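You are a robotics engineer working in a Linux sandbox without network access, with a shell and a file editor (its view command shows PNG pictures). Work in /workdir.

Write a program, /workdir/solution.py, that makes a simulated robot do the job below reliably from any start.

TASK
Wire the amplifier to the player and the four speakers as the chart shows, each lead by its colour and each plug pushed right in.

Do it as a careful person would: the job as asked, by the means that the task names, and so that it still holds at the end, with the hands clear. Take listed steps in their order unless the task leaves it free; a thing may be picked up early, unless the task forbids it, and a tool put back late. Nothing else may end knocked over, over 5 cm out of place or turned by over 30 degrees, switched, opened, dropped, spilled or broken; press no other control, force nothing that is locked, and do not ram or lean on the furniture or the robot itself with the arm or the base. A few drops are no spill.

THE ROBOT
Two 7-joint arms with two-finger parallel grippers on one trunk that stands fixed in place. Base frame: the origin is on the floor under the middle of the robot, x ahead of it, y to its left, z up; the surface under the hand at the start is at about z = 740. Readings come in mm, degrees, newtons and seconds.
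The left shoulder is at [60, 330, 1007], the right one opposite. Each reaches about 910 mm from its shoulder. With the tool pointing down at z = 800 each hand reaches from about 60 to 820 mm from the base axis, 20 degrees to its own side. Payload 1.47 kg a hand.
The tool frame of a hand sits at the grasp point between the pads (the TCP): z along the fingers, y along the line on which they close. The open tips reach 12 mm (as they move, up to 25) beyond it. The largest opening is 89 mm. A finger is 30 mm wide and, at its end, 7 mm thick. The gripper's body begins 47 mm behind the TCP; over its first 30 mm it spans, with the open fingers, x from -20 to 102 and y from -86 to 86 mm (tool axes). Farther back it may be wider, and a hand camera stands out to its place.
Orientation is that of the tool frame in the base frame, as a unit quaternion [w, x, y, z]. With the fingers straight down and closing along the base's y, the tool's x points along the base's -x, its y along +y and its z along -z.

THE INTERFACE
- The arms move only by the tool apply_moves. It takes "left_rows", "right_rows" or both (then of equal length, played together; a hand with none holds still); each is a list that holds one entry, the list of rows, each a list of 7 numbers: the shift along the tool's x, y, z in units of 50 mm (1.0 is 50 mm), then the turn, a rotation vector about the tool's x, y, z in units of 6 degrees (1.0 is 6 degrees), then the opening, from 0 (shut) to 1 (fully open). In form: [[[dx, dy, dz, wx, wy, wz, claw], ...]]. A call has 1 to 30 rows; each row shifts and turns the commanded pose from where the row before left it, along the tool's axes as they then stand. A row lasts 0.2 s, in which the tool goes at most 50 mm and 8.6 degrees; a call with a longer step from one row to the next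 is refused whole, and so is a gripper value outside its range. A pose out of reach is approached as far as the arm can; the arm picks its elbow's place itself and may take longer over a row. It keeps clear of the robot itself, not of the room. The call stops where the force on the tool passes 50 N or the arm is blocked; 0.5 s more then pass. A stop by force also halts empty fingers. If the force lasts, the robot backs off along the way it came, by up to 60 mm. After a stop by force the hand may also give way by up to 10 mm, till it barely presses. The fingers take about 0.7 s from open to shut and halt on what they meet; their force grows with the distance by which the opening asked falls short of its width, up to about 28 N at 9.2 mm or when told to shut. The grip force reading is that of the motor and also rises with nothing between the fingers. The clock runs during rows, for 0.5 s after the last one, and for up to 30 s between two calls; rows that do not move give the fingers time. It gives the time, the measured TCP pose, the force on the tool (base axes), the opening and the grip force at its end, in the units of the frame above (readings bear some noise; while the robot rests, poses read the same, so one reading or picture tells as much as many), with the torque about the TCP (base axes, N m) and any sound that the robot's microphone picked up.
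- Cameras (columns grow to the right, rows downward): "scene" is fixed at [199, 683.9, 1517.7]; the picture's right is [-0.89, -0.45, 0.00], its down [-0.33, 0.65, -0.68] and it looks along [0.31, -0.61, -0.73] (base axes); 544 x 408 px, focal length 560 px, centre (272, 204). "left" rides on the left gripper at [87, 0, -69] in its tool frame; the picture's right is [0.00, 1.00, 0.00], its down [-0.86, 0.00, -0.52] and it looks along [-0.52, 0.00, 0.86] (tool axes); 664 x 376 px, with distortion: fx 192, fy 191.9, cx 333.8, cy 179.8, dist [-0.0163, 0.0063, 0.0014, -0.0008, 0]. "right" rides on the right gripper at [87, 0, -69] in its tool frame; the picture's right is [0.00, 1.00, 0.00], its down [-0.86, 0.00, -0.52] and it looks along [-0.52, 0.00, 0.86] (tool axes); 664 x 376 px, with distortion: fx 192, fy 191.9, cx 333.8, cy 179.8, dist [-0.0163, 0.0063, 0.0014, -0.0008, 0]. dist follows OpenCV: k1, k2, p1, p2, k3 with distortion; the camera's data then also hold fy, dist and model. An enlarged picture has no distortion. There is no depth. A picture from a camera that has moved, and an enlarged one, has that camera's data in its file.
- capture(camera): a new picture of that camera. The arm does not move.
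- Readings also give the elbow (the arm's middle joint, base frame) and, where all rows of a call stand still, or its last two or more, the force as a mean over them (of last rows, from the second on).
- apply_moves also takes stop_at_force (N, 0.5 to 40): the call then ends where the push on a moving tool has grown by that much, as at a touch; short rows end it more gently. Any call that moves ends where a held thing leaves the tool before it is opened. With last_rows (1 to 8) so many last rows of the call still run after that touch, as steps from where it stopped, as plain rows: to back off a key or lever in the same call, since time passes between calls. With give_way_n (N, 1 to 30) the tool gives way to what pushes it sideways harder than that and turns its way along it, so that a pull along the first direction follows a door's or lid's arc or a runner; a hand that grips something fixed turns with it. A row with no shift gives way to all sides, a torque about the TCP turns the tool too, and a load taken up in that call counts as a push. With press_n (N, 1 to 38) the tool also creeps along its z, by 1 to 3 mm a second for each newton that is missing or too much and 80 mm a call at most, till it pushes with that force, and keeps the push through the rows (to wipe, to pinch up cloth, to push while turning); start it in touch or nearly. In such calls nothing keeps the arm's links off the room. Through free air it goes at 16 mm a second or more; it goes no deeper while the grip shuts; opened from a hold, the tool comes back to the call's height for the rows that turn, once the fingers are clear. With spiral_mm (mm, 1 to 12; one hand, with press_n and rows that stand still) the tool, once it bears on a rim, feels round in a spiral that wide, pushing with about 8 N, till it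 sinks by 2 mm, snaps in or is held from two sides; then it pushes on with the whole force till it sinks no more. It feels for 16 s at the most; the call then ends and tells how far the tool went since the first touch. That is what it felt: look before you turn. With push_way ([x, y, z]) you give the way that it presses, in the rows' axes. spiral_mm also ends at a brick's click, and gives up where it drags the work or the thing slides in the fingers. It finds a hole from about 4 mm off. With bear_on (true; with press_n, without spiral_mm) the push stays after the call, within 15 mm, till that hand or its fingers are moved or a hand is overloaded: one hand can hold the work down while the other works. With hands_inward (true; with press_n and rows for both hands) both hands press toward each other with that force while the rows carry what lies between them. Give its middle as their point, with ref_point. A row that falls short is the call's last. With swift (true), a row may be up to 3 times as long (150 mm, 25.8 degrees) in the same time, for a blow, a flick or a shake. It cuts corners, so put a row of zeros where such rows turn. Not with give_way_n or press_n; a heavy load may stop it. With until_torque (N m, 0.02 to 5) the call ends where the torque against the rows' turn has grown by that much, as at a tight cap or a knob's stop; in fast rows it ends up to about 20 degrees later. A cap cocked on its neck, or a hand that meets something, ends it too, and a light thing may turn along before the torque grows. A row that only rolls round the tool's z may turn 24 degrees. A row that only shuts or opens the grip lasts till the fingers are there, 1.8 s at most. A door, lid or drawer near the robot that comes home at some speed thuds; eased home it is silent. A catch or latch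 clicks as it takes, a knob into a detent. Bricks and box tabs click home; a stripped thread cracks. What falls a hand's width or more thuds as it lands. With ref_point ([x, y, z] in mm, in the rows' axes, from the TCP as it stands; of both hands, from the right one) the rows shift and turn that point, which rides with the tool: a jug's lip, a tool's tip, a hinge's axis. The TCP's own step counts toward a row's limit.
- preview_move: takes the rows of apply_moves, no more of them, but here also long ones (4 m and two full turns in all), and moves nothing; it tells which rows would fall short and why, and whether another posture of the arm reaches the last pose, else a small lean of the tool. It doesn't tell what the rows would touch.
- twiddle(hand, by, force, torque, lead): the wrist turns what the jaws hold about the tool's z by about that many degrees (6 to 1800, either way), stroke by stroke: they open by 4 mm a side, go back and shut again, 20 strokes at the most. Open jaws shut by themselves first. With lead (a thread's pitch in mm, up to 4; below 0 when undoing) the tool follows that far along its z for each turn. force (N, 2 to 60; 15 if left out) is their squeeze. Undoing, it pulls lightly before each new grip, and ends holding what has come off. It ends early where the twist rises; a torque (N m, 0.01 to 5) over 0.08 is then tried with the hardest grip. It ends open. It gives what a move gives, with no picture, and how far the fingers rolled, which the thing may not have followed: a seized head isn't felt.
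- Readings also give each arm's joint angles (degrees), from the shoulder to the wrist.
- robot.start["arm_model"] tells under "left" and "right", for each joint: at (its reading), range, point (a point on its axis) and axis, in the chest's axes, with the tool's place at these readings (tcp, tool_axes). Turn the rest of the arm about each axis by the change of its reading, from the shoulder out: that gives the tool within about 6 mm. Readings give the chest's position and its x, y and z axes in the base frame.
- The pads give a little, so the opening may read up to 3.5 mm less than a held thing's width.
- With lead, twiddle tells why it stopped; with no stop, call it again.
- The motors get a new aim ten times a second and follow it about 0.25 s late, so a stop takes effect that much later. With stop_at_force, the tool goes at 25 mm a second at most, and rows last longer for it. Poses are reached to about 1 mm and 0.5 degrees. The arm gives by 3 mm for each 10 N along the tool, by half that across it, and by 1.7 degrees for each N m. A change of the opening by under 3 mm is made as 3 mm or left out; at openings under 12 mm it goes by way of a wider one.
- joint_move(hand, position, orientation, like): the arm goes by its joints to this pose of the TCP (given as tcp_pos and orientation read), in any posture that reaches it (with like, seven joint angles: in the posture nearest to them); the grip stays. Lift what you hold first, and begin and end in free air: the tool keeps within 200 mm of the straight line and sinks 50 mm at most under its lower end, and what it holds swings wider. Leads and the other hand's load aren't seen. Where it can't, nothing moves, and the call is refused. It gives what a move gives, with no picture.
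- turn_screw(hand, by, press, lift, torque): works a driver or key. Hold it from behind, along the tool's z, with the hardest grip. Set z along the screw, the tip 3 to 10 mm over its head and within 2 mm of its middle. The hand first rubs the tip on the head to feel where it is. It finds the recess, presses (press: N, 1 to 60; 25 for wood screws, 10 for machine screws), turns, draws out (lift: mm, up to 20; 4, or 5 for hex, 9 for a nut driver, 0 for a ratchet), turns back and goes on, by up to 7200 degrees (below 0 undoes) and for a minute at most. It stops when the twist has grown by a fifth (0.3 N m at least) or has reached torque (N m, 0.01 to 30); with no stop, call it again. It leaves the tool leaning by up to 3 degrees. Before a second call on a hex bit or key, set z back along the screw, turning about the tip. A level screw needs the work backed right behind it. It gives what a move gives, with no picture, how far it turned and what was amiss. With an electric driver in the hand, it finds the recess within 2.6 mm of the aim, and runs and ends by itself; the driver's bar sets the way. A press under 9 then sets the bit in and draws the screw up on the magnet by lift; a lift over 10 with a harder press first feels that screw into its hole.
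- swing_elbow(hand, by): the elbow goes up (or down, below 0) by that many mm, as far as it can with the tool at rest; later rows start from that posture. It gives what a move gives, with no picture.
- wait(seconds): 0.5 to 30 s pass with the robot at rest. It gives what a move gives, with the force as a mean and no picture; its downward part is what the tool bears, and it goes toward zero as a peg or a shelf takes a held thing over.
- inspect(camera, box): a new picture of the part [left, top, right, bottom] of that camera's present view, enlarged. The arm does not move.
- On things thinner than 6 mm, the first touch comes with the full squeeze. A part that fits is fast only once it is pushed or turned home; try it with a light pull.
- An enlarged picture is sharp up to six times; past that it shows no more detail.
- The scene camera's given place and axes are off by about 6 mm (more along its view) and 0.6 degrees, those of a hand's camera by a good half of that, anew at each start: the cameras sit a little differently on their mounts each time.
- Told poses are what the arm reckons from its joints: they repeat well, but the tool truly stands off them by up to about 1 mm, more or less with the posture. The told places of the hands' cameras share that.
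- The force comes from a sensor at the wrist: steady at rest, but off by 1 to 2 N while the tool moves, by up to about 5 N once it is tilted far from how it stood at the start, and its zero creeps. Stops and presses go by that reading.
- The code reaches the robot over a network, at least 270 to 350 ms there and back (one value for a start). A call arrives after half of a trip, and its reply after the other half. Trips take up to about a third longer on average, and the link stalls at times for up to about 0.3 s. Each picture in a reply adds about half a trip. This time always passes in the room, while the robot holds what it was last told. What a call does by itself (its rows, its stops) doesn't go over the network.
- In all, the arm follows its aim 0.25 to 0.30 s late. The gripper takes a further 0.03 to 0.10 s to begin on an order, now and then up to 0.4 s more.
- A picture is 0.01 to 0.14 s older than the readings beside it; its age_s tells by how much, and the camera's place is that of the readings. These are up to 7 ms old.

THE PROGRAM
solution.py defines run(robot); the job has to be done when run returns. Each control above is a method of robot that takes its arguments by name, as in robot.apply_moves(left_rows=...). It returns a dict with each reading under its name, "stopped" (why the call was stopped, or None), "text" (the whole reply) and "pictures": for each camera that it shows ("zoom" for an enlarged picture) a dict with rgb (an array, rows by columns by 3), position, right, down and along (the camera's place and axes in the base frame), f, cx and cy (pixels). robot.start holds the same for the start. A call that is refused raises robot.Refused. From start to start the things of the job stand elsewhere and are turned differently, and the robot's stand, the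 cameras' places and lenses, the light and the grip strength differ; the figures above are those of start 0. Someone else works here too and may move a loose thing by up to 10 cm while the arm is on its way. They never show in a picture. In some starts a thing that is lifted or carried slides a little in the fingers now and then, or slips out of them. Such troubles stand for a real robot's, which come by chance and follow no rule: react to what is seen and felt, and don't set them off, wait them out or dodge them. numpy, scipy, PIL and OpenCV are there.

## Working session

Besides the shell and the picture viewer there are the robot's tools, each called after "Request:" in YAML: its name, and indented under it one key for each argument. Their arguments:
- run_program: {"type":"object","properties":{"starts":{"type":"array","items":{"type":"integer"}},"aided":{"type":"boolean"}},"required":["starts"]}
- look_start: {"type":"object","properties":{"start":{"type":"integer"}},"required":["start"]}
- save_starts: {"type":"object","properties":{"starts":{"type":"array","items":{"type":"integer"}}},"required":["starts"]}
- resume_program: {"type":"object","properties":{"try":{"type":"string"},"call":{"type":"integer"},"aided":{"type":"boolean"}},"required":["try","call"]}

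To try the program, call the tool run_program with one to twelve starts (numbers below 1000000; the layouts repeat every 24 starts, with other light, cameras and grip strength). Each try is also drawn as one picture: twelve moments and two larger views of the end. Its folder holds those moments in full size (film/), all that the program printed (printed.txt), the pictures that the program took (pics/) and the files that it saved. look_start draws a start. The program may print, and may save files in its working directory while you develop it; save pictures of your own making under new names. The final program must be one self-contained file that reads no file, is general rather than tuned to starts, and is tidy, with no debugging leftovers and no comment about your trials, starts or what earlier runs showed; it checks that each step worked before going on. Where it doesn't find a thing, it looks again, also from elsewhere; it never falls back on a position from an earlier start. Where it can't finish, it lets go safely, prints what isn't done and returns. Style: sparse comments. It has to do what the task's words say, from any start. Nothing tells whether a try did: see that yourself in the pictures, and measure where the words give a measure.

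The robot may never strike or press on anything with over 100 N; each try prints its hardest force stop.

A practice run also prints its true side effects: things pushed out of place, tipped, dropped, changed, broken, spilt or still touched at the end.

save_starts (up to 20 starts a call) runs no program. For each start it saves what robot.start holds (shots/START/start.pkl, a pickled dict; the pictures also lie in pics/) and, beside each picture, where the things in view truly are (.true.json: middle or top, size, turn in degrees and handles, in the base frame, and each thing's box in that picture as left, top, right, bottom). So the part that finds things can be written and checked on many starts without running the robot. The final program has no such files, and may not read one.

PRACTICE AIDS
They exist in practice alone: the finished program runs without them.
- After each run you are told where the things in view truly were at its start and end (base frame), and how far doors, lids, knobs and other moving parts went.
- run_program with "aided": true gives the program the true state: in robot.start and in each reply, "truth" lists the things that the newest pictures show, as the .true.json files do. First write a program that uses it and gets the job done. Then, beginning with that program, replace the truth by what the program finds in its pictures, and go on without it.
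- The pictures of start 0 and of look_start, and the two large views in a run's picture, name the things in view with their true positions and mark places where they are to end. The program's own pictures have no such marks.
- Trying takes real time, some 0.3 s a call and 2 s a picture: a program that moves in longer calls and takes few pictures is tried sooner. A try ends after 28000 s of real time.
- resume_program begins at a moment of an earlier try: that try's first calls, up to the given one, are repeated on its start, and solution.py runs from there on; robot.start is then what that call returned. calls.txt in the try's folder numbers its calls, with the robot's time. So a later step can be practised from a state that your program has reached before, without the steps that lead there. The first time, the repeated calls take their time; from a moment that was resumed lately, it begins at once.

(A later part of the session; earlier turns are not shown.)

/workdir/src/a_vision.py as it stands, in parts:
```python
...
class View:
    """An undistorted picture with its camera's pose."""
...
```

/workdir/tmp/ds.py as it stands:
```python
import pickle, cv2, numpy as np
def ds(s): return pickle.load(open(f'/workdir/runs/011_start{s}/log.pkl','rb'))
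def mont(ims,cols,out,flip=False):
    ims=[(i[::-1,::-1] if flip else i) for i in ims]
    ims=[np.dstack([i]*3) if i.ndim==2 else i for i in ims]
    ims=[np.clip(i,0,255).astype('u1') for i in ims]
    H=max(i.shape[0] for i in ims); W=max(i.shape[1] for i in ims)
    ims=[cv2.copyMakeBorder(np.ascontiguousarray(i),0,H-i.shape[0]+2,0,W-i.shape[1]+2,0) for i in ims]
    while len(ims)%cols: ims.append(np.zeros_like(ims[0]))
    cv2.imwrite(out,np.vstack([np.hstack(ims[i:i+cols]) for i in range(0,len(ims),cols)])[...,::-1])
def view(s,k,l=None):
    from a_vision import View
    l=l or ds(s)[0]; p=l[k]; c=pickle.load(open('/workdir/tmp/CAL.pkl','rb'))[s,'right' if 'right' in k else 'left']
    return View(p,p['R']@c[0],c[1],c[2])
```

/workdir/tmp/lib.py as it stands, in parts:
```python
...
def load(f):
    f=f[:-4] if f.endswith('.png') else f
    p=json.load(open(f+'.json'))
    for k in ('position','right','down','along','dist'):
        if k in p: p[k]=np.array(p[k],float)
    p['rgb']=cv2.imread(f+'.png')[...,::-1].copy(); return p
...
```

```bash
cd /workdir && python tmp/sm.py '020_start[2-689]' '020_start1[2-5]' | cut -c1-260
```

```text
== 020_start2
   cal0.65 cal0.60 push:AMP push:FL push:RL push:PLA push:FR push:RR
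  [203] blue S v18 ((423.7,183.4,745.8),-56.0,-3.4,0.80) g0.60 l (303.2,0,8,0,18) (direct) h20.2/12.0 s-2.20 d1.42 SPIRAL9.7 d14.9 R(T,-0.80)
  [308] red S v33 ((465.5,22.2,746.5),41.5,-7.3,0.84) g0.02 r (42.0,0,12,0,23) (direct) h21.0/11.2 s-2.40 d2.01 SPIRAL6.5 d6.6 d15.7 R(T,-0.20)
  [801] green S v95 ((317.8,218.3,745.4),-89.5,-1.36,0.73) g0.00 l (270.0,0,12,0,23) (direct) h20.5/12.0 s-1.20 d5.8 d9.7 d14.1 R(F,4.2) <left the tool> R(F,3.2) R(T,-0.60)
  [1072] purple S v123 ((297.8,10.9,744.2),107.5,-1.81,0.81) g0.00 l (108.0,0,12,0,23) (direct) h20.5/11.2 s-0.20 d9.4 d14.6 R(T,-0.20)............ END [1179] 12
   attempts 15 lay 3
== 020_start3
   cal0.39 cal0.42 push:AMP push:RL
  [933] purple S v115 ((245.3,-69.5,746.7),92.3,-1.14,0.79) g0.00 l (92.0,0,12,0,23) (direct) h20.1/11.7 s-2.00 d9.5 d14.8 R(T,0.00)............ END [1037] 12
   attempts 15 lay 3
== 020_start5
   cal0.66 cal0.60 push:AMP push:RL push:PLA push:FR push:RR
  [169] blue S v15 ((467.5,165.8,747.6),-17.5,-7.3,0.86) g0.08 l (-18.2,0,12,0,18) (direct) h20.5/11.2 s-0.60 d1.63 SPIRAL6.8 d8.5 d15.9 R(T,0.00)
  [285] blue S v30 ((447.1,197.2,747.7),-56.6,-9.2,0.83) g0.25 l (303.5,0,12,0,23) (direct) h20.4/11.2 s-1.00 d0.66 SPIRAL9.8 d15.0 R(T,-0.20)
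  [1056] purple S v125 ((303.5,15.2,745.8),105.3,-3.9,0.83) g0.00 l (106.0,0,12,0,23) (direct) h20.8/11.2 s-3.0 d6.2 d8.8 d13.4 R(T,0.00)............ END [1164] 12
   attempts 16 lay 4
== 020_start6
   cal0.54 cal0.57 push:AMP push:FR push:RR
  [290] red S v33 ((395.5,-34.0,745.8),54.2,-6.1,0.81) g0.15 l (53.7,0,8,0,18) (direct) h20.7/11.2 s-3.0 d2.41 SPIRAL6.9 d7.0 d10.3 R(F,4.2) R(T,-0.60)
  [967] purple S v117 ((239.6,-34.5,744.9),98.9,-2.41,0.80) g0.00 l (98.2,0,12,0,23) (direct) h19.9/11.5 s-2.40 d8.5 d14.2 R(T,-0.60)............ END [1079] 12
   attempts 15 lay 3
== 020_start8
   cal0.65 cal0.58 slid:FL push:AMP push:FL push:FR push:RR
  [695] green S v77 ((354.4,229.3,744.9),-75.7,-2.59,0.74) g0.08 l (283.7,0,12,0,18) (direct) h21.5/11.2 s-1.40 d1.16 SPIRAL9.5 d12.9 d17.4 R(T,-0.40)
  [1227] purple S v133 ((411.6,-246.6,745.1),89.4,3.3,0.78) g0.49 l (88.9,0,12,0,23) (direct) h21.8/11.6 s0.20 d10.2 d15.5 R(T,0.00) slid:RR push:RR............ END [1386] 12
   attempts 17 lay 5
== 020_start9
   cal0.61 cal0.51 push:AMP push:FL push:RL push:PLA push:FR
  [213] blue S v21 ((455.7,241.4,746.3),2.18,-4.3,0.80) g0.11 l (2.97,0,12,0,23) (direct) h20.6/11.1 s-1.20 d1.02 SPIRAL8.7 d13.7 R(T,-0.40)
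  [270] blue S v29 ((421.4,255.3,748.4),-75.5,-8.2,0.85) g0.17 l (284.5,0,12,0,23) (direct) h20.9/11.7 s-6.0 LAY0.61 !!the plug has shifted in the fingers(v30) R(F,None)
  [869] yellow S v109 ((364.1,102.4,747.0),60.0,-7.2,0.79) g0.09 r (60.4,0,12,0,23) (direct) h20.5/11.1 s-1.40 d1.42 SPIRAL7.9 d10.7 d16.4 R(T,-0.40)
  [1214] purple S v149 ((292.5,22.7,745.4),98.7,-0.79,0.81) g0.00 l (99.0,0,12,0,23) (direct) h20.3/11.1 s-0.00 d9.2 d13.9 R(T,-0.20)............ END [1323] 12
   attempts 20 lay 8
== 020_start12
   cal0.18 cal0.73 cal0.49 push:AMP push:FL push:PLA push:RR
  [263] red S v27 ((459.1,137.2,746.7),95.5,-5.0,0.80) g7.7 l (96.1,-14,-30,5.5,18) () !!the fingers closed to 0.0 mm(v27) R(F,None) R(F,None)
  [316] red S v37 ((458.5,137.0,746.1),95.7,-5.2,0.78) g7.7 l (96.6,-14,-30,5.5,18) () !!the fingers closed to 0.0 mm(v37) R(F,None) R(F,None)
  [996] purple S v125 ((287.9,65.0,748.8),123.8,-17.0,0.78) g0.00 l (123.8,0,12,0,23) (direct) h21.7/11.6 s-0.00 d10.9 d15.4 R(T,-0.20) push:RR R(T,None)...........
  [1134] purple SSSSSSS v155 ((423.0,-5.1,769.7),87.0,-9.3,0.26) !!the purple plug does not show as a loose one(v155) R(F,-0.60) R(T,-0.60)........... END [1262] 12
   attempts 16 lay 1
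== 020_start13
   cal0.29 cal0.53 push:AMP push:FL push:RL push:PLA push:FR
  [686] yellow S v81 ((333.5,221.1,744.1),74.0,-1.46,0.78) g0.32 r (73.9,0,12,0,23) (direct) h21.2/11.2 s-2.00 d0.74 SPIRAL7.5 d9.8 d16.2 R(T,-0.80)
  [1046] purple S v121 ((240.5,-54.4,747.5),93.7,-1.27,0.86) g0.00 l (93.4,0,12,0,23) (direct) h20.7/11.6 s-0.20 d8.0 d10.1 d16.8 R(T,0.20)............ END [1157] 12
   attempts 16 lay 4
== 020_start14
   cal0.29 cal0.48 push:AMP push:RL push:FR
  [548] yellow S v71 ((455.4,42.8,745.8),38.1,-0.80,0.75) g0.83 r (38.8,9,12,0,18) (direct) !!a finger landed on something(v71) R(F,None)
  [635] yellow S v86 ((399.6,-57.9,749.4),-18.6,-16.8,0.80) g0.00 r (-18.6,0,12,0,23) (direct) h21.4/12.0 s-1.20 d2.18 SPIRAL8.7 d14.9 R(T,-0.60)
  [920] purple S v118 ((257.4,-26.0,744.7),95.0,-1.02,0.75) g0.00 l (94.7,0,12,0,23) (direct) h20.8/11.3 s0.20 d9.2 d14.7 R(T,-0.40)............ END [1025] 12
   attempts 15 lay 2
== 020_start15
   cal0.50 cal0.23 cal0.04 cal0.02 cal0.60 slid:FL push:AMP push:FL push:RL push:PLA push:FR
  [394] red S v43 ((409.4,60.2,746.8),33.4,-3.6,0.80) g0.00 l (32.6,0,12,0,23) (direct) h21.2/11.3 s-2.40 d1.22 SPIRAL6.8 d13.8 R(T,0.80)
  [583] white S v71 ((332.7,168.7,745.7),78.5,-3.5,0.84) g0.08 l (78.9,0,12,0,23) (direct) h20.7/11.3 s-2.20 d5.9 d6.0 d6.3 R(F,None) !!the white plug did not stay in(v73) R(F,None)
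  [643] white S v82 ((449.3,133.1,745.2),43.0,2.83,0.64) g7.3 l (42.9,0,39,0,23) () h20.6/2.90 LAY0.48 !!the left hand was held up(v82) push:AMP R(F,None)
  [697] white S v92 ((453.5,96.8,745.2),34.8,1.78,0.88) g0.83 l (33.6,-9,12,0,18) (direct) !!the fingers closed to 9.6 mm(v92) R(F,None)
  [1158] purple S v156 ((293.0,-116.2,744.6),84.5,1.86,0.73) g0.00 l (84.3,0,12,0,23) (direct) h20.3/12.0 s-1.20 d8.3 d10.3 d17.6 R(T,-0.60)............ END [1264] 12
   attempts 19 lay 5
```

```bash
cd /workdir && python tmp/sm.py '020_start7' -f | cut -c1-240; python tmp/sm.py '020_start11' -f | cut -c1-260 | head -32
```

```text
== 020_start7
   cal0.65 cal0.49 slid:FL push:AMP push:FL push:RR
  [135] blue S v11 ((496.1,255.9,745.1),-73.0,0.26,0.79) g1.31 l (286.9,14,16,0,18) (direct) h22.7/11.5 LAY1.08
  [180] blue S v17 ((428.0,218.7,747.5),8.4,-9.8,0.83) g2.77 l (8.6,0,39,0,23) (crowded) h23.0/4.3 LAY0.51
  [229] blue S v23 ((457.0,173.3,746.5),-7.2,-6.0,0.83) g0.00 l (-7.1,0,12,0,23) (direct) h20.4/11.2 s-1.80 d1.68 SPIRAL6.4 d8.5 d15.8 R(T,0.00)
  [282] blue S v31 ((462.6,255.1,746.8),40.2,-6.7,0.86) g0.01 l (41.1,0,12,0,23) (direct) h20.5/12.1 s-1.20 d12.9 d18.3 R(T,-0.20)
  [331] red S v39 ((503.2,21.8,746.2),91.0,-0.77,0.81) g4.3 l (91.2,0,29,0,23) () h21.1/7.1 LAY0.96
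  [374] red S v45 ((463.7,22.3,745.4),26.5,-3.8,0.82) g2.34 r (26.7,0,-22,0,18) () h21.8/11.5 LAY1.19 <left the tool> !!the right hand was held up(v45) R(F,None) R(F,None)
  [437] red S v55 ((465.1,25.1,745.1),32.7,-2.49,0.82) g2.40 r (33.3,0,8,0,23) (direct,crowded) h22.8/11.5 LAY1.19
  [479] red S v61 ((417.9,18.5,746.5),45.0,-2.82,0.85) g1.80 l (46.2,0,12,0,23) (direct,crowded) h22.8/12.1 s-1.60 d9.3 d14.7 R(T,-0.20)
  [534] red S v69 ((474.5,-22.1,745.1),-48.7,-4.7,0.85) g0.01 r (-49.5,0,12,0,23) (direct) h20.8/11.2 s-1.60 d11.1 d15.9 R(T,-0.40)
  [590] white S v77 ((397.1,127.3,744.8),-99.8,3.5,0.80) g0.31 l (262.7,0,12,0,23) (direct) h21.0/12.1 s-2.20 d9.9 d15.2 R(T,0.20)
  [650] white S v85 ((359.1,140.1,744.3),-102.4,-2.50,0.80) g0.03 r (-102.2,0,12,0,23) (direct) h20.6/11.2 s-0.60 d8.6 d10.5 d16.7 R(T,0.00)
  [723] yellow S v93 ((457.2,96.3,745.3),109.7,-2.03,0.83) g2.19 l (108.4,0,3,0,23) (crowded) h22.8/12.1 LAY1.34
  [783] yellow S v99 ((408.9,115.5,748.2),31.5,-16.6,0.82) g0.00 l (31.5,0,12,0,23) (direct) h21.5/11.5 s0.20 d9.5 d15.8 R(T,-0.80)
  [835] yellow S v108 ((496.5,114.9,744.6),115.8,-1.00,0.61) g4.9 l (116.8,-9,-30,5.5,18) (covered) !!a finger landed on something(v108) R(F,None)
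  [898] yellow S v117 ((494.8,114.3,746.6),114.7,-3.9,0.65) g4.8 l (116.0,0,-30,5.5,18) (crowded,covered) !!a finger landed on something(v117) R(F,None)
  [946] yellow S v126 ((496.5,114.2,746.7),118.3,18.3,0.52) g3.5 l (118.3,0,-30,5.5,23) (crowded,covered) !!a finger landed on something(v126) R(F,None)
  [1010] yellow S v135 ((496.3,114.6,745.8),116.0,-0.01,0.60) g6.4 l (116.0,-9,-30,5.5,18) (crowded,covered) !!the fingers closed to 0.0 mm(v135) R(F,None)
  [1076] yellow S v144 ((498.8,115.7,744.8),121.1,16.9,0.57) g6.6 l (121.1,0,-30,5.5,18) (crowded,covered) !!a finger landed on something(v144) R(F,None)
  [1137] yellow S v153 ((498.9,115.6,745.5),120.7,16.6,0.54) g6.9 l (120.7,0,-30,0,18) (crowded,covered) !!a finger landed on something(v153) R(F,None)
  [1203] yellow S v162 ((498.7,115.8,747.4),125.6,23.5,0.61) g5.3 l (125.6,0,-30,0,18) (crowded,covered) !!a finger landed on something(v162) R(F,None)
  [1265] yellow S v171 ((501.3,112.7,746.0),118.2,6.2,0.46) g10.0 l (118.2,-14,-30,5.5,18) (crowded,covered) !!a finger landed on something(v171) R(F,None)
  [1327] yellow S v180 ((500.7,114.2,745.6),119.4,7.7,0.43) g10.1 l (119.7,-9,-30,5.5,18) (crowded,covered) !!a finger landed on something(v180) R(F,None)
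  [1394] yellow S v189 ((495.0,110.0,757.0),119.5,8.6,0.38) !!the yellow plug does not show as a loose one(v189) R(F,None)
  [1430] green S v198 ((317.9,177.1,745.0),-103.1,-0.20,0.71) g0.00 l (256.9,0,12,0,23) (direct) h21.4/12.1 s-2.20 d10.5 d15.0 R(T,-0.40)
  [1510] green S v207 ((324.1,250.6,745.2),-111.5,1.29,0.70) g0.16 l (248.6,0,12,0,23) (direct) h20.4/11.2 s-2.80 d11.8 d15.7 R(T,-0.40)
  [1574] purple S v215 ((340.8,67.2,744.0),84.9,-0.10,0.79) g0.12 r (-275.1,0,12,0,23) (direct) h20.7/12.1 s-0.80 d9.5 d13.2 d16.9 R(T,-0.80)
  [1661] purple S v223 ((304.4,15.1,745.6),102.4,-2.18,0.84) g0.00 l (103.1,0,12,0,23) (direct) h20.2/11.2 s-1.00 d12.5 d18.2 R(T,0.00)...........
  [1769] yellow S !!the yellow plug is not where it was(v244) R(F,None)
  [1807] yellow S !!the yellow plug is not where it was(v253) R(F,None)
  [1833] yellow S v262 ((496.9,115.5,747.9),117.9,-1.68,0.63) g5.3 l (117.1,-9,-30,5.5,18) (crowded,covered) !!the fingers closed to 0.0 mm(v262) R(F,None)
  [1884] yellow S v271 ((501.8,108.8,749.5),109.7,-10.7,0.32) !!the yellow plug does not show as a loose one(v271) R(F,None)
  [1922] yellow SSSSSSS !!the yellow plug is not where it was(v286) R(F,None)
  [1979] yellow SSSSSSS !!the yellow plug is not where it was(v300) R(F,None)
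  [2051] yellow SSSSSSS !!the yellow plug is not where it was(v314) R(F,None)
  [2121] yellow SSSSSSS !!the yellow plug is not where it was(v328) R(F,None)
  [2180] yellow SSSSSSS !!the yellow plug is not where it was(v342) R(F,None)
  [2237] yellow SSSSSSS !!the yellow plug is not where it was(v356) R(F,None)
  [2295] yellow SSSSSSS !!the yellow plug is not where it was(v370) R(F,None)
  [2350] yellow SSSSSSS v385 ((499.0,116.9,747.7),122.3,19.6,0.57) g2.59 l (122.3,0,-30,5.5,18) (crowded,covered) !!the fingers closed to 0.9 mm(v385) R(F,None) R(T,-0.80)..........
  [2485] yellow S v408 ((499.8,116.9,747.0),115.1,-5.3,0.65) g5.7 l (115.6,-14,-30,5.5,18) (crowded,covered) !!the fingers closed to 0.0 mm(v408) R(F,None)
  [2542] yellow S v417 ((500.2,117.0,746.1),114.6,-4.8,0.63) g5.7 l (116.2,-14,-30,5.5,18) (crowded,covered) !!a finger landed on something(v417) R(F,None)
  [2590] yellow S v426 ((502.7,117.9,746.7),111.4,-4.5,0.61) g9.7 l (111.3,-14,-30,5.5,18) (crowded,covered) !!the left hand was held up(v426) R(F,None)
  [2634] yellow S v435 ((505.8,117.6,747.1),111.9,16.2,0.57) g9.8 l (111.9,-9,-30,-5.5,18) (covered) !!the left hand was held up(v435) R(F,None)
  [2678] yellow S v444 ((505.6,117.4,748.0),112.6,22.9,0.58) g8.2 l (112.6,0,-30,5.5,23) (crowded,covered) !!a finger landed on something(v444) R(F,None)
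  [2723] yellow S v453 ((505.6,117.3,747.9),112.7,22.5,0.58) g8.8 l (112.7,0,-30,5.5,23) (crowded,covered) !!a finger landed on something(v453) R(F,None)
  [2771] yellow S v462 ((503.4,113.8,754.6),117.8,21.5,0.37) !!the yellow plug does not show as a loose one(v462) R(F,None)
  [2810] yellow SS v472 ((483.2,67.8,780.4),78.4,9.1,0.27) g5.3 r (-281.6,0,16,0,23) (direct,crowded) !!a finger landed on something(v472) R(F,None)
  [2866] yellow S v481 ((482.8,68.0,781.3),80.2,13.5,0.27) g6.5 l (80.2,0,-8,0,23) (crowded) !!a finger landed on something(v481) R(F,None)
  [2915] yellow S v490 ((483.3,69.4,779.2),66.8,14.0,0.23) !!the yellow plug does not show as a loose one(v490) R(F,None)
  [2941] yellow SSSS !!the yellow plug is not where it was(v502) R(F,None)
  [2996] yellow SSSSS !!the yellow plug is not where it was(v515) R(F,None) R(T,-0.60).......... !!Not done: the yellow lead is not plugged into FR.(v531) END [3099] 11
   attempts 51 lay 6
== 020_start11
   cal0.45 cal0.28 push:AMP push:FL push:RL push:PLA push:RR
  [125] blue S v8 ((527.5,259.8,745.8),-110.7,-0.28,0.82) g0.83 l (248.9,9,12,0,18) (direct) h22.5/11.5 LAY1.17
  [173] blue S v14 ((514.6,217.1,746.0),-17.6,-3.8,0.83) g0.00 l (342.3,0,12,0,23) (direct) h20.8/11.2 s-0.80 d8.0 d14.8 R(T,-0.40)
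  [227] blue S v22 ((490.5,224.3,745.1),-80.7,-0.12,0.81) g0.05 l (279.0,0,12,0,23) (direct) h20.7/11.2 s-0.80 d8.1 d14.4 R(T,0.20)
  [276] red S v30 ((519.1,148.7,745.8),73.5,-5.3,0.80) g0.12 l (74.1,0,12,0,23) (direct) h20.7/11.9 s-2.00 d9.3 d15.1 R(T,-0.20)
  [331] red S v38 ((480.2,155.8,745.5),58.6,-4.7,0.82) g0.00 l (59.2,0,12,0,23) (direct) h20.5/11.2 s-3.0 d7.6 d11.7 d15.6 R(T,-0.20)
  [383] white S v46 ((407.7,310.1,745.2),-103.1,-3.6,0.79) g0.47 l (255.9,0,12,0,23) (direct) h20.3/11.9 s-0.40 d9.0 d14.9 R(T,0.00)
  [446] white S v54 ((439.7,253.4,744.9),28.4,-2.16,0.73) g0.46 l (28.7,0,12,0,18) (direct) h22.8/11.2 LAY0.51
  [492] white S v60 ((498.1,237.4,745.1),1.47,-2.80,0.69) g0.00 l (2.25,0,12,0,23) (direct) h21.2/11.2 s-2.00 d8.5 d10.5 d17.5 R(T,0.40)
  [540] yellow S v68 ((455.8,64.7,746.6),105.2,-5.5,0.77) g0.47 l (106.0,0,12,0,18) (direct) h20.9/11.9 s-2.60 d10.7 d16.0 R(T,-0.40)
  [603] yellow S v76 ((421.0,27.4,746.6),81.1,-5.0,0.81) g0.00 l (82.2,0,12,0,23) (direct) h20.2/11.2 s-13.2 LAY0.63 !!the plug has shifted in the fingers(v77) R(F,None)
  [663] yellow S v86 ((502.6,157.3,749.0),50.7,-14.7,0.81) g0.00 l (50.7,0,12,0,23) (direct) h21.0/11.2 s-12.4 LAY0.93 !!the plug has shifted in the fingers(v87) R(F,None)
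  [715] yellow S v96 ((517.7,111.7,747.9),25.0,-11.7,0.81) g0.53 l (25.0,0,12,0,23) (direct) h20.9/11.2 s-12.6 LAY0.85 !!the plug has shifted in the fingers(v97) R(F,None)
  [767] yellow S v106 ((500.4,172.9,747.9),53.9,-10.0,0.75) g1.60 l (55.2,0,12,0,18) (direct) h23.0/11.2 s-9.8 LAY0.84 !!the plug has shifted in the fingers(v107) R(F,None)
  [826] yellow S v116 ((512.4,119.5,748.0),31.5,-12.8,0.80) g1.50 l (31.5,0,12,0,23) (direct) h21.1/11.5 s-11.6 LAY0.92 !!the plug has shifted in the fingers(v117) R(F,None)
  [878] yellow S v126 ((499.8,171.5,747.8),53.0,-11.2,0.78) g2.76 l (53.0,0,12,0,23) (direct) h20.4/11.5 s-13.4 LAY1.05 !!the plug has shifted in the fingers(v127) slid:AMP !!the left hand was held up(v150) slid:AMP !!the left hand was held up(v173) slid:PLA !
  [2339] yellow S slid:PLA !!the left hand was held up(v367) slid:PLA !!the left hand was held up(v396) slid:PLA !!the left hand was held up(v425) slid:PLA !!the left hand was held up(v454) slid:PLA !!the left hand was held up(v483) R(F,None) slid:PLA !!the le
  [3924] yellow S slid:PLA !!the left hand was held up(v612) slid:PLA !!the left hand was held up(v641) slid:PLA !!the left hand was held up(v670) slid:PLA !!the left hand was held up(v699) slid:PLA !!the left hand was held up(v728) R(F,None) slid:PLA !!the le
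  [5569] yellow S slid:PLA !!the left hand was held up(v864) slid:PLA !!the left hand was held up(v893) slid:PLA !!the left hand was held up(v922) slid:PLA !!the left hand was held up(v951) slid:PLA !!the left hand was held up(v980) R(F,None) slid:PLA !!the le
  [7224] yellow S slid:PLA !!the left hand was held up(v1116) slid:PLA !!the left hand was held up(v1145) slid:PLA !!the left hand was held up(v1174) slid:PLA !!the left hand was held up(v1203) slid:PLA !!the left hand was held up(v1232) R(F,None) slid:PLA !!t
  [8869] yellow S slid:PLA !!the left hand was held up(v1368) slid:PLA !!the left hand was held up(v1397) slid:PLA !!the left hand was held up(v1426) slid:PLA !!the left hand was held up(v1455) slid:PLA !!the left hand was held up(v1484) R(F,None) slid:PLA !!t
  [10528] green S v1607 ((418.9,194.7,745.7),-114.1,0.74,0.71) g0.00 l (246.0,0,12,0,23) (direct) h20.2/11.9 s0.60 d9.6 d15.3 R(T,-0.40) slid:PLA !!the left hand was held up(v1638) slid:PLA !!the left hand was held up(v1667) slid:PLA !!the left hand was held u
  [11366] green S !!not found: AMPLIFIER(v1746) slid:PLA !!the left hand was held up(v1775) !!not found: AMPLIFIER(v1806) !!not found: AMPLIFIER(v1828) slid:PLA !!the left hand was held up(v1857) R(F,None) slid:AMP !!the left hand was held up(v1875) slid:AMP !
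  [12454] green S slid:AMP !!the left hand was held up(v1912) slid:AMP !!the left hand was held up(v1917) slid:AMP !!the left hand was held up(v1931) slid:AMP !!the left hand was held up(v1939) slid:AMP !!the left hand was held up(v1947) R(F,None) slid:AMP !!t
  [12963] green S slid:AMP !!the left hand was held up(v1996) slid:AMP !!the left hand was held up(v2007) slid:AMP !!the left hand was held up(v2018) slid:AMP !!the left hand was held up(v2026) slid:AMP !!the left hand was held up(v2037) R(F,None) slid:AMP !!t
  [13429] green S slid:AMP !!the left hand was held up(v2086) slid:AMP !!the left hand was held up(v2097) slid:AMP !!the left hand was held up(v2108) slid:AMP !!the left hand was held up(v2119) slid:AMP !!the left hand was held up(v2130) R(F,None) slid:AMP !!t
  [13928] green S slid:AMP !!the left hand was held up(v2182) slid:AMP !!the left hand was held up(v2193) slid:AMP !!the left hand was held up(v2204) slid:AMP !!the left hand was held up(v2215) slid:AMP !!the left hand was held up(v2226) R(F,None) slid:AMP !!t
  [14427] green S slid:AMP !!the left hand was held up(v2275) slid:AMP !!the left hand was held up(v2286) slid:AMP !!the left hand was held up(v2297) slid:AMP !!the left hand was held up(v2308) slid:AMP !!the left hand was held up(v2319) R(F,None) slid:AMP !!t
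  [14935] green S slid:AMP !!the left hand was held up(v2371) slid:AMP !!the left hand was held up(v2382) slid:AMP !!the left hand was held up(v2393) slid:AMP !!the left hand was held up(v2404) slid:AMP !!the left hand was held up(v2415) R(F,None) slid:AMP !!t
  [15436] green S slid:AMP !!the left hand was held up(v2467) slid:AMP !!the left hand was held up(v2478) slid:AMP !!the left hand was held up(v2489) slid:AMP !!the left hand was held up(v2500) slid:AMP !!the left hand was held up(v2511) R(F,None) slid:AMP !!t
  [15944] green S slid:AMP !!the left hand was held up(v2563) slid:AMP !!the left hand was held up(v2574) slid:AMP !!the left hand was held up(v2585) slid:AMP !!the left hand was held up(v2596) slid:AMP !!the left hand was held up(v2607) R(F,None) slid:AMP !!t
```

```bash
cd /workdir && ls -la runs/020_start11/views.pkl && cat > tmp/vw.py <<'EOF'
import sys, pickle, cv2, numpy as np
sys.path[:0]=['/workdir/tmp','/workdir/src']
from ds import mont
import glob
def rundir(r): return r if '/' in r else glob.glob('/workdir/runs/%s'%r)[0]
def views(run,most=600):
    out={}
    with open(rundir(run)+'/views.pkl','rb') as f:
        while len(out)<most:
            try: v=pickle.load(f)
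            except Exception: break
            out[v[0]]=v
    return out
def getview(V,n):
    from a_vision import View
    _,p,sh,roll,cast,pos,frame,w,side=V[n]; p=dict(p); p['rgb']=cv2.imdecode(p['rgb'],1); v=View(p,sh,roll,cast); v.tcp,v.frame,v.width=pos,frame,w; return v
if __name__=='__main__':
    ims=[]
    for a in sys.argv[1:]:
        if 'start' in a: V=views(a); tag=a; continue
        im=cv2.imdecode(V[int(a)][1]['rgb'],1)[::-1,::-1].copy(); cv2.putText(im,tag[4:]+' '+a,(3,16),0,.55,(255,255,0),2); ims.append(im)
    if len(ims)>6: ims=[cv2.resize(i,None,fx=.7,fy=.7,interpolation=cv2.INTER_AREA) for i in ims]
    mont(ims,2 if len(ims)<=6 else 3,'/workdir/tmp/m0.png')
EOF
python tmp/vw.py 020_start11 69 73 77 83 87 97 117 123 127 128 129 130; awk '/view 76$/,/view 79$/' runs/020_start11/log.txt | cut -c1-200; awk '/view 126$/,/view 131$/' runs/020_start11/log.txt | cut -c1-220
```

```text
-rw-r--r-- 1 agent agent 1549865812 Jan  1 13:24 runs/020_start11/views.pkl
    view 76
[611] measure yellow (422.0,26.6,746.0) (422.0,27.6,746.0) ((421.0,27.4,746.6),81.1,-5.0,0.81)
[611] grip 0.00 left (82.2,0,12,0,23) (direct)
    l t615 n2 aim(419.4,16.1,878.0) yaw82/0/0 at(420.2,15.7,878.2) F(0.20,0.40,0.10) T(-0.04,0.04,0.00) w23.8 j-27,24,73,121,-29,55,-36  
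    l t619 n18 aim(419.4,16.1,788.7) yaw82/0/0 at(420.5,16.3,788.4) F(0.40,0.20,0.60) T(-0.01,0.05,0.01) w23.8 j-15,33,58,124,-41,45,-28 {'stop_at_force': 5} 
    l t622 n8 aim(419.4,16.1,766.7) yaw82/0/0 at(419.1,15.7,766.3) F(0.30,0.10,0.50) T(0.01,0.05,0.00) w23.8 j-13,36,55,124,-45,43,-25 {'stop_at_force': 4} 
    l t624 n1 aim(419.3,16.0,766.6) yaw82/0/0 at(419.1,15.8,766.2) F(0.20,0.40,0.50) T(-0.04,0.04,0.01) w11.2 j-13,36,55,124,-45,43,-25  
[623] held (-12.3,-0.00,20.2) 11.2
    l t627 n14 aim(419.3,16.0,835.2) yaw82/0/0 at(419.0,15.4,835.6) F(0.30,0.40,0.10) T(-0.05,0.04,0.00) w11.2 j-21,28,66,124,-34,50,-32 {'stop_at_force': 6} 
    l t634 n39 aim(524.9,174.3,835.2) yaw-0/0/0 at(500.4,137.9,835.4) F(0.20,0.20,0.20) T(-0.03,0.03,0.00) w11.2 j-46,41,76,122,-48,57,-104 {'stop_at_force': 6} 
    l t637 n39 aim(524.9,174.3,835.2) yaw-0/0/0 at(524.9,174.6,835.4) F(0.40,0.20,0.20) T(-0.05,0.06,0.02) w11.2 j-49,45,76,119,-52,61,-126 {'stop_at_force': 6} 
    l t639 n7 aim(532.9,174.3,805.2) yaw-0/0/0 at(532.6,174.7,805.1) F(0.10,0.20,0.30) T(-0.04,0.02,0.00) w11.2 j-46,47,72,118,-55,58,-126 {'stop_at_force': 6} 
    view 77
[639] sight (-2.19,-0.81,0.00) 0.46 slip -13.2 0.45
[639] lay down 0.63 (502.6,144.5,766.2) 0.00
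    l t642 n5 aim(532.8,174.5,830.0) yaw-0/0/0 at(532.5,174.4,830.4) F(0.30,0.20,-0.20) T(-0.03,0.04,0.00) w11.2 j-47,46,75,117,-52,61,-127 {'stop_at_force': 6} 
    l t645 n9 aim(502.6,144.5,830.0) yaw0/0/0 at(502.4,144.7,830.6) F(0.50,0.30,0.10) T(-0.04,0.08,0.00) w11.2 j-46,44,77,121,-52,60,-122 {'stop_at_force': 5} 
    l t649 n16 aim(502.5,144.6,766.5) yaw0/0/0 at(502.9,144.7,766.4) F(0.10,0.10,0.80) T(-0.03,0.01,0.00) w11.2 j-40,49,67,122,-59,54,-118 {'stop_at_force': 3} 
    l t650 n1 aim(502.7,144.6,766.5) yaw0/0/0 at(502.8,144.7,765.4) F(0.20,0.20,0.30) T(-0.02,0.03,-0.01) w21.2 j-40,49,67,122,-59,54,-118  
    l t652 n3 aim(502.7,144.6,890.0) yaw0/0/0 at(502.0,144.1,889.6) F(0.20,0.40,0.00) T(-0.05,0.03,0.00) w21.2 j-52,40,86,119,-46,65,-125  
!! Setback: the plug has shifted in the fingers
    l t653 n4 aim(495.9,168.7,1060.0) yaw0/22/0 at(495.4,168.9,1059.8) F(0.20,-0.10,-0.30) T(0.03,0.03,0.00) w88.9 j-82,40,124,123,-52,71,-122  
    view 78
    row (RR,-1.99,2.69,0.30,0.95)
    row (FR,-1.42,2.61,0.38,0.96)
    row (PLAYER,-0.47,0.19,-0.25,0.91)
    view 79
    view 126
[886] measure yellow (500.0,171.6,746.0) (501.1,171.9,742.0) ((499.8,171.5,747.8),53.0,-11.2,0.78)
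[886] grip 2.76 left (53.0,0,12,0,23) (direct)
    l t890 n2 aim(497.7,168.7,878.0) yaw53/0/0 at(497.3,168.9,878.2) F(-0.10,0.50,0.10) T(-0.03,0.00,0.02) w23.0 j-56,64,96,120,-64,82,-63  
    l t894 n18 aim(497.7,168.7,792.1) yaw53/-11/0 at(497.8,168.4,792.2) F(-0.10,0.60,-0.20) T(-0.09,-0.01,0.00) w23.0 j-56,74,85,120,-68,74,-68 {'stop_at_force': 5} 
    l t897 n8 aim(495.1,165.3,770.5) yaw53/-11/0 at(495.6,165.1,770.1) F(0.40,0.70,0.20) T(-0.09,0.06,0.00) w23.0 j-55,75,82,120,-70,71,-67 {'stop_at_force': 4} 
    l t898 n1 aim(495.3,165.2,770.4) yaw53/-11/0 at(495.5,164.9,770.2) F(0.10,0.00,0.30) T(-0.04,0.06,0.00) w11.5 j-55,75,82,120,-70,71,-67  
[897] held (-12.0,0.00,20.4) 11.5
    l t901 n14 aim(495.3,165.2,835.4) yaw53/-11/0 at(495.7,165.7,835.6) F(1.00,0.90,-1.00) T(-0.07,0.03,-0.01) w11.5 j-57,71,90,120,-63,77,-67 {'stop_at_force': 6} 
    l t904 n8 aim(525.3,174.5,835.4) yaw-0/0/0 at(524.8,174.8,835.0) F(-0.10,-0.10,-0.20) T(-0.06,0.05,0.02) w11.5 j-52,72,92,116,-73,83,-117 {'stop_at_force': 6} 
    l t906 n7 aim(533.3,174.5,805.4) yaw-0/0/0 at(534.0,174.0,805.8) F(0.60,-0.20,0.20) T(-0.05,0.09,0.00) w11.5 j-51,75,88,115,-77,82,-117 {'stop_at_force': 6} 
    view 127
[906] sight (-1.88,-1.28,0.00) 0.43 slip -13.4 0.42
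[906] lay down 1.05 (504.0,113.9,766.4) -0.00
    l t909 n5 aim(533.6,174.3,830.0) yaw-0/0/0 at(534.0,174.5,829.6) F(-0.10,0.30,-0.60) T(-0.05,0.04,0.01) w11.5 j-51,73,90,114,-74,84,-117 {'stop_at_force': 6} 
    l t912 n14 aim(504.0,113.9,830.0) yaw-0/0/0 at(519.0,146.6,829.3) F(0.10,1.70,-1.00) T(0.01,0.02,0.03) w11.5 j-48,72,91,116,-74,83,-113 {'stop_at_force': 5} ["stopped in row 9 (left hand): the force on the tool chang
    l t916 n16 aim(519.0,146.6,766.7) yaw0/-0/0 at(520.0,147.0,769.4) F(0.50,1.70,1.20) T(-0.04,0.05,0.01) w11.5 j-47,76,84,116,-80,78,-112 {'stop_at_force': 3} ["stopped in row 16 (left hand): the force on the tool chan
    l t918 n1 aim(520.0,147.0,769.4) yaw0/-0/0 at(519.6,146.5,769.5) F(0.30,0.30,0.50) T(-0.03,0.04,0.00) w21.2 j-47,76,84,116,-80,78,-112  
    l t919 n3 aim(520.0,147.0,890.0) yaw0/-0/0 at(519.7,147.9,885.6) F(0.80,1.30,-8.0) T(-0.18,0.20,0.06) w21.6 j-48,68,96,113,-68,87,-115  
!! Setback: the plug has shifted in the fingers
    l t921 n4 aim(495.9,168.7,1060.0) yaw0/22/0 at(496.0,168.5,1060.3) F(0.70,0.10,0.10) T(-0.01,0.09,-0.02) w88.9 j-64,62,123,121,-69,91,-112  ['heard: pop']
    view 128
    row (RR,-2.09,2.62,0.08,0.95)
    row (FR,-1.64,2.60,0.08,0.96)
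    row (PLAYER,-2.23,-0.63,-3.3,0.25)
    view 129
    row (AMPLIFIER,-0.70,1.24,3.9,0.12)
    row (RL,1.50,-0.85,0.15,0.96)
    row (FL,1.69,-0.58,0.01,0.94)
    l t924 n4 aim(541.5,38.2,970.0) yaw0/15/0 at(542.4,38.7,969.6) F(0.70,0.20,0.40) T(-0.04,0.07,-0.02) w88.9 j-33,58,97,104,-71,84,-106  
    view 130
[923] locate PLAYER None 0
    l t927 n8 aim(410.0,340.0,1030.0) yaw0/22/0 at(409.6,340.3,1030.3) F(0.50,0.00,0.10) T(0.00,0.08,-0.01) w88.9 j-97,85,136,144,-66,98,-128  
    view 131
```

View /workdir/tmp/m0.png

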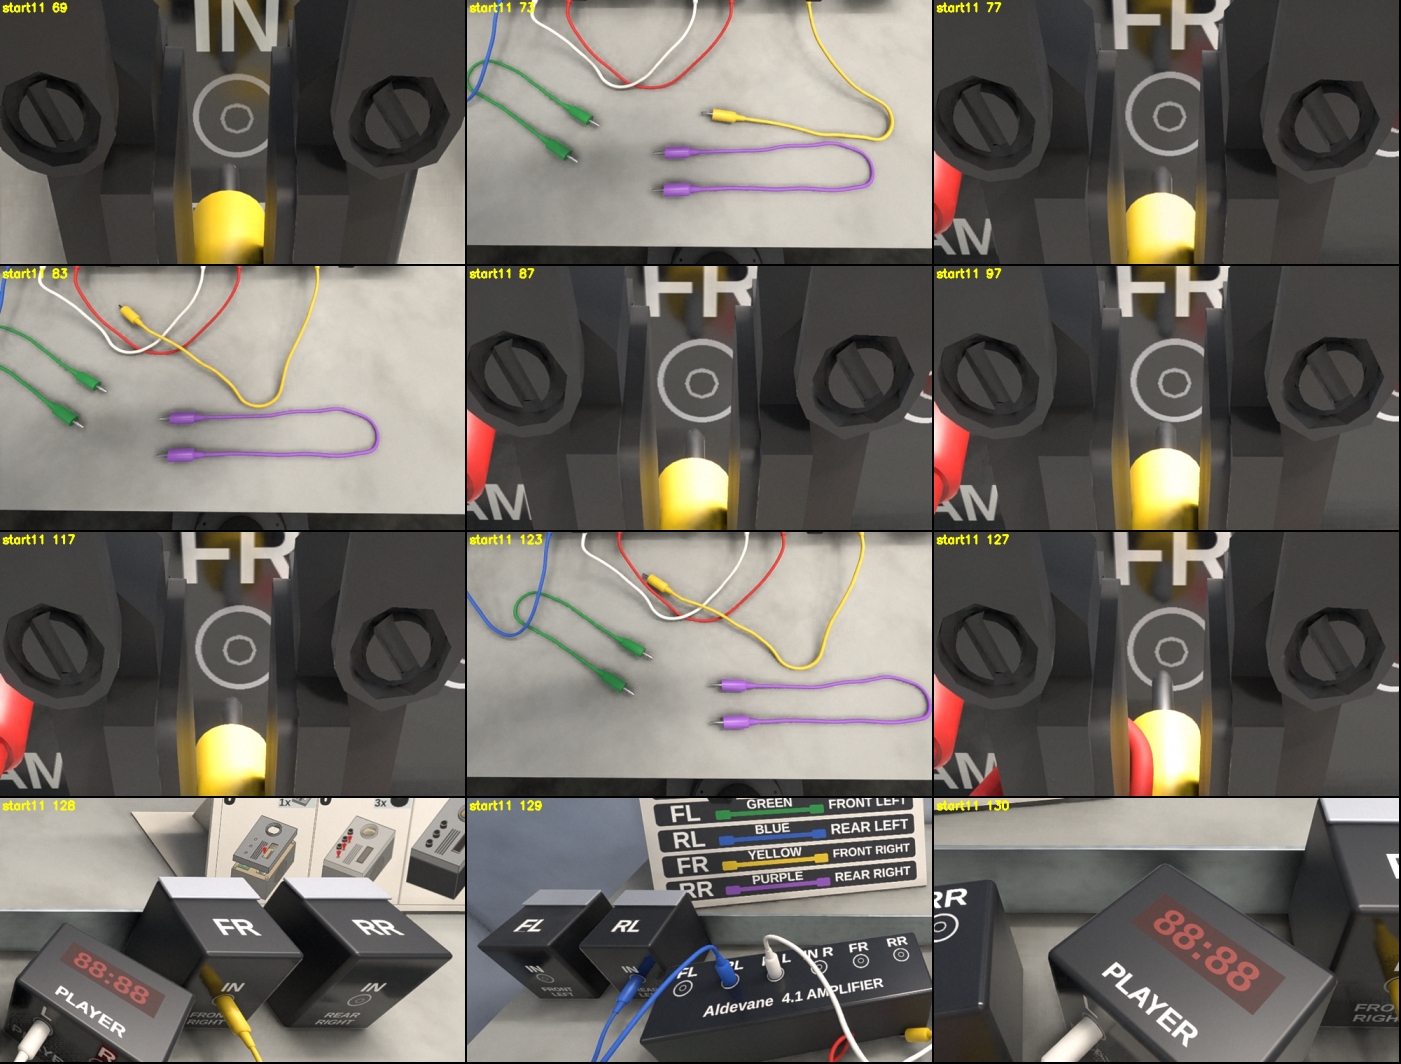

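```bash
cd /workdir && python tmp/vw.py 020_start11 126 020_start15 71 72 73 82 92 020_start9 30 020_start7 45 108 105 020_start12 27 020_start14 71; awk '/view 71$/,/view 74$/' runs/020_start15/log.txt | cut -c1-230 | tail -n +9;  awk '/view 82$/,/view 83$/' runs/020_start15/log.txt | cut -c1-260; awk '/view 45$/,/view 46$/' runs/020_start7/log.txt | cut -c1-260 | tail -n +7
```

```text
    l t606 n14 aim(330.4,156.5,835.7) yaw79/0/0 at(330.1,156.4,835.7) F(-0.40,0.10,-0.10) T(-0.03,-0.05,0.00) w11.3 j-75,48,107,153,-56,61,-27 {'stop_at_force': 6} 
    l t611 n19 aim(424.3,160.5,835.7) yaw1/0/0 at(424.6,160.6,835.0) F(-0.40,-0.20,0.00) T(0.00,-0.05,0.00) w11.3 j-62,60,94,136,-65,72,-108 {'stop_at_force': 6} 
    l t614 n7 aim(432.3,160.5,805.7) yaw1/0/0 at(432.3,160.5,805.3) F(-0.10,0.00,0.20) T(-0.02,-0.02,0.00) w11.3 j-59,62,89,135,-69,70,-107 {'stop_at_force': 6} 
    view 72
[613] sight (-2.78,-0.47,0.00) 0.42 slip -2.20 0.73
    l t615 n2 aim(441.7,160.1,806.1) yaw1/0/0 at(441.9,160.6,806.4) F(-0.30,0.10,0.00) T(-0.03,-0.03,0.00) w11.3 j-58,62,88,133,-69,70,-108  
    l t618 n10 aim(441.8,160.3,806.2) yaw1/0/0 at(451.9,159.9,805.6) F(-11.1,1.60,2.00) T(-0.01,0.07,0.06) w11.3 j-56,62,87,131,-68,70,-110 {'press_n': 10, 'push_way': [-1, 0, 0]} 
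[618] depth 5.9
    l t621 n9 aim(451.9,159.9,805.6) yaw1/-1/0 at(451.7,160.3,805.1) F(-20.0,0.40,0.30) T(-0.01,0.29,0.02) w11.3 j-57,61,87,131,-69,70,-110 {'press_n': 20, 'push_way': [-1, 0, 0], 'give_way_n': 1.5, 'ref_point': [-12.1538437907765
[620] depth 6.0 -0.00
    l t623 n9 aim(451.7,160.3,805.1) yaw0/-0/-0 at(450.9,160.5,803.2) F(-26.5,-0.20,-3.3) T(-0.03,0.51,-0.01) w11.3 j-58,61,87,134,-72,67,-108 {'press_n': 26, 'push_way': [-1, 0, 0], 'give_way_n': 1.5, 'ref_point': [-12.1538437907
[623] depth 6.3 2.98
    l t625 n6 aim(450.9,160.5,803.2) yaw-0/3/-0 at(450.0,162.1,807.3) F(-0.80,0.10,-0.40) T(-0.04,-0.03,-0.01) w11.3 j-61,59,89,137,-76,65,-105 {'press_n': 1, 'push_way': [-1, 0, 0], 'give_way_n': 1} 
    l t627 n1 aim(450.0,162.1,807.3) yaw0/7/-0 at(450.1,162.1,807.3) F(-0.30,0.10,0.00) T(-0.02,-0.05,-0.01) w24.0 j-61,59,89,137,-76,65,-105  
    l t628 n2 aim(446.0,162.1,878.0) yaw0/7/-0 at(446.1,162.2,878.0) F(-0.50,0.20,0.00) T(-0.02,-0.06,-0.01) w24.0 j-66,57,101,136,-66,71,-109  
    view 73
[628] gap white 8.6 0.62 -0.30 ring (0.60,0.50,0.00) 0.41
[628] RESULT white (AMPLIFIER,21.0) False None
!! Setback: the white plug did not stay in
    l t630 n1 aim(446.0,162.1,890.0) yaw0/7/-0 at(445.6,162.6,890.1) F(-0.20,0.20,-0.10) T(-0.03,-0.03,-0.01) w24.0 j-67,57,103,135,-64,72,-110  
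    l t632 n5 aim(394.9,77.4,1060.0) yaw0/22/0 at(396.0,78.9,1059.7) F(-0.40,0.30,0.10) T(-0.03,-0.06,-0.03) w88.8 j-63,48,130,127,-56,84,-99  
    view 74
    view 82
[650] measure white (451.7,133.8,746.0) (450.1,134.1,749.2) ((449.3,133.1,745.2),43.0,2.83,0.64)
[650] grip 7.3 left (42.9,0,39,0,23) ()
    l t653 n2 aim(420.3,106.2,878.0) yaw43/0/0 at(420.3,106.1,877.9) F(-0.10,0.10,0.10) T(-0.03,0.00,0.00) w22.8 j-54,49,97,130,-54,69,-66  
    l t658 n19 aim(420.3,106.2,787.9) yaw43/0/0 at(420.3,105.6,789.1) F(-0.40,0.20,0.10) T(-0.04,-0.06,-0.01) w22.8 j-47,51,81,133,-64,58,-61 {'stop_at_force': 5} 
    l t660 n8 aim(420.3,106.2,765.9) yaw43/0/0 at(420.4,106.1,766.9) F(-0.30,0.20,0.00) T(-0.04,-0.05,-0.01) w22.8 j-44,53,77,133,-68,57,-60 {'stop_at_force': 4} 
    l t662 n1 aim(420.3,106.2,766.3) yaw43/0/0 at(420.1,106.1,766.7) F(-1.00,0.20,-0.10) T(-0.05,-0.06,0.00) w2.9 j-44,53,77,133,-68,57,-60  
[661] held (-39.3,-0.00,20.6) 2.90
[661] lay down 0.48 (364.5,162.8,766.6) 0.00
    l t666 n13 aim(420.3,106.2,830.0) yaw43/0/0 at(421.0,106.5,811.5) F(0.70,0.40,-2.60) T(-0.09,0.00,-0.01) w2.9 j-49,50,85,133,-61,61,-63 {'stop_at_force': 6} ["stopped in row 11 (left hand): the force on the tool changed by as much as was asked; the command
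!! Setback: the left hand was held up
    l t667 n9 aim(376.0,106.5,811.5) yaw43/-0/0 at(413.8,106.4,811.4) F(-2.10,0.40,-0.30) T(-0.02,-0.02,0.02) w2.9 j-49,50,86,134,-60,61,-63 {'stop_at_force': 5} ["stopped in row 4 (left hand): the force on the tool changed by as much as was asked; the command
    l t668 n9 aim(413.8,106.4,768.0) yaw43/-0/0 at(413.3,105.2,807.5) F(-2.50,0.40,0.30) T(-0.04,0.00,0.03) w2.9 j-49,49,85,134,-61,60,-62 {'stop_at_force': 3} ["stopped in row 3 (left hand): the force on the tool changed by as much as was asked; the commanded
    l t670 n1 aim(413.3,105.2,807.5) yaw43/-0/0 at(414.6,105.9,806.5) F(-0.50,0.20,0.10) T(-0.04,-0.06,0.00) w13.9 j-49,50,84,134,-61,60,-62  
    l t671 n2 aim(413.3,105.2,890.0) yaw43/-0/0 at(413.6,105.7,889.4) F(-0.20,0.00,0.10) T(-0.01,-0.02,-0.01) w13.9 j-56,47,99,131,-51,69,-67  
    l t673 n7 aim(394.9,77.4,1060.0) yaw0/22/0 at(395.6,78.3,1059.9) F(-0.20,0.00,0.20) T(0.00,-0.04,-0.01) w88.8 j-60,50,129,127,-58,87,-98  
    view 83
    r t400 n1 aim(483.3,32.2,767.2) yaw27/0/0 at(482.6,32.4,767.8) F(-0.70,0.70,2.60) T(0.06,0.05,-0.03) w11.5 j-4,48,52,104,-47,53,-136  
[400] held (21.6,-0.00,21.8) 11.5
[400] lay down 1.19 (484.9,-67.3,767.8) 0.00
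    r t404 n13 aim(483.3,32.2,830.0) yaw27/0/0 at(482.6,32.5,822.8) F(0.20,-0.60,-0.30) T(0.08,0.06,-0.01) w0.0 j-7,43,57,104,-42,58,-140 {'stop_at_force': 6} ['stopped in row 12 (right hand): the held thing left the tool; the commanded pose is now the measure
!! Setback: the right hand was held up
    r t406 n1 aim(482.6,32.5,822.8) yaw27/-0/-0 at(482.6,32.5,822.9) F(0.30,-0.50,-0.30) T(0.07,0.08,-0.02) w10.8 j-7,43,57,104,-42,58,-140  
    r t407 n2 aim(482.6,32.5,890.0) yaw27/-0/-0 at(482.5,32.2,890.2) F(0.00,-0.40,0.00) T(0.06,0.04,-0.02) w10.8 j-10,37,62,101,-36,65,-143  
    r t409 n5 aim(445.8,78.3,1060.0) yaw0/22/0 at(446.0,78.3,1060.0) F(-0.10,-0.40,0.30) T(0.06,0.05,0.02) w88.7 j-8,12,67,100,-32,66,-112  
    view 46
```

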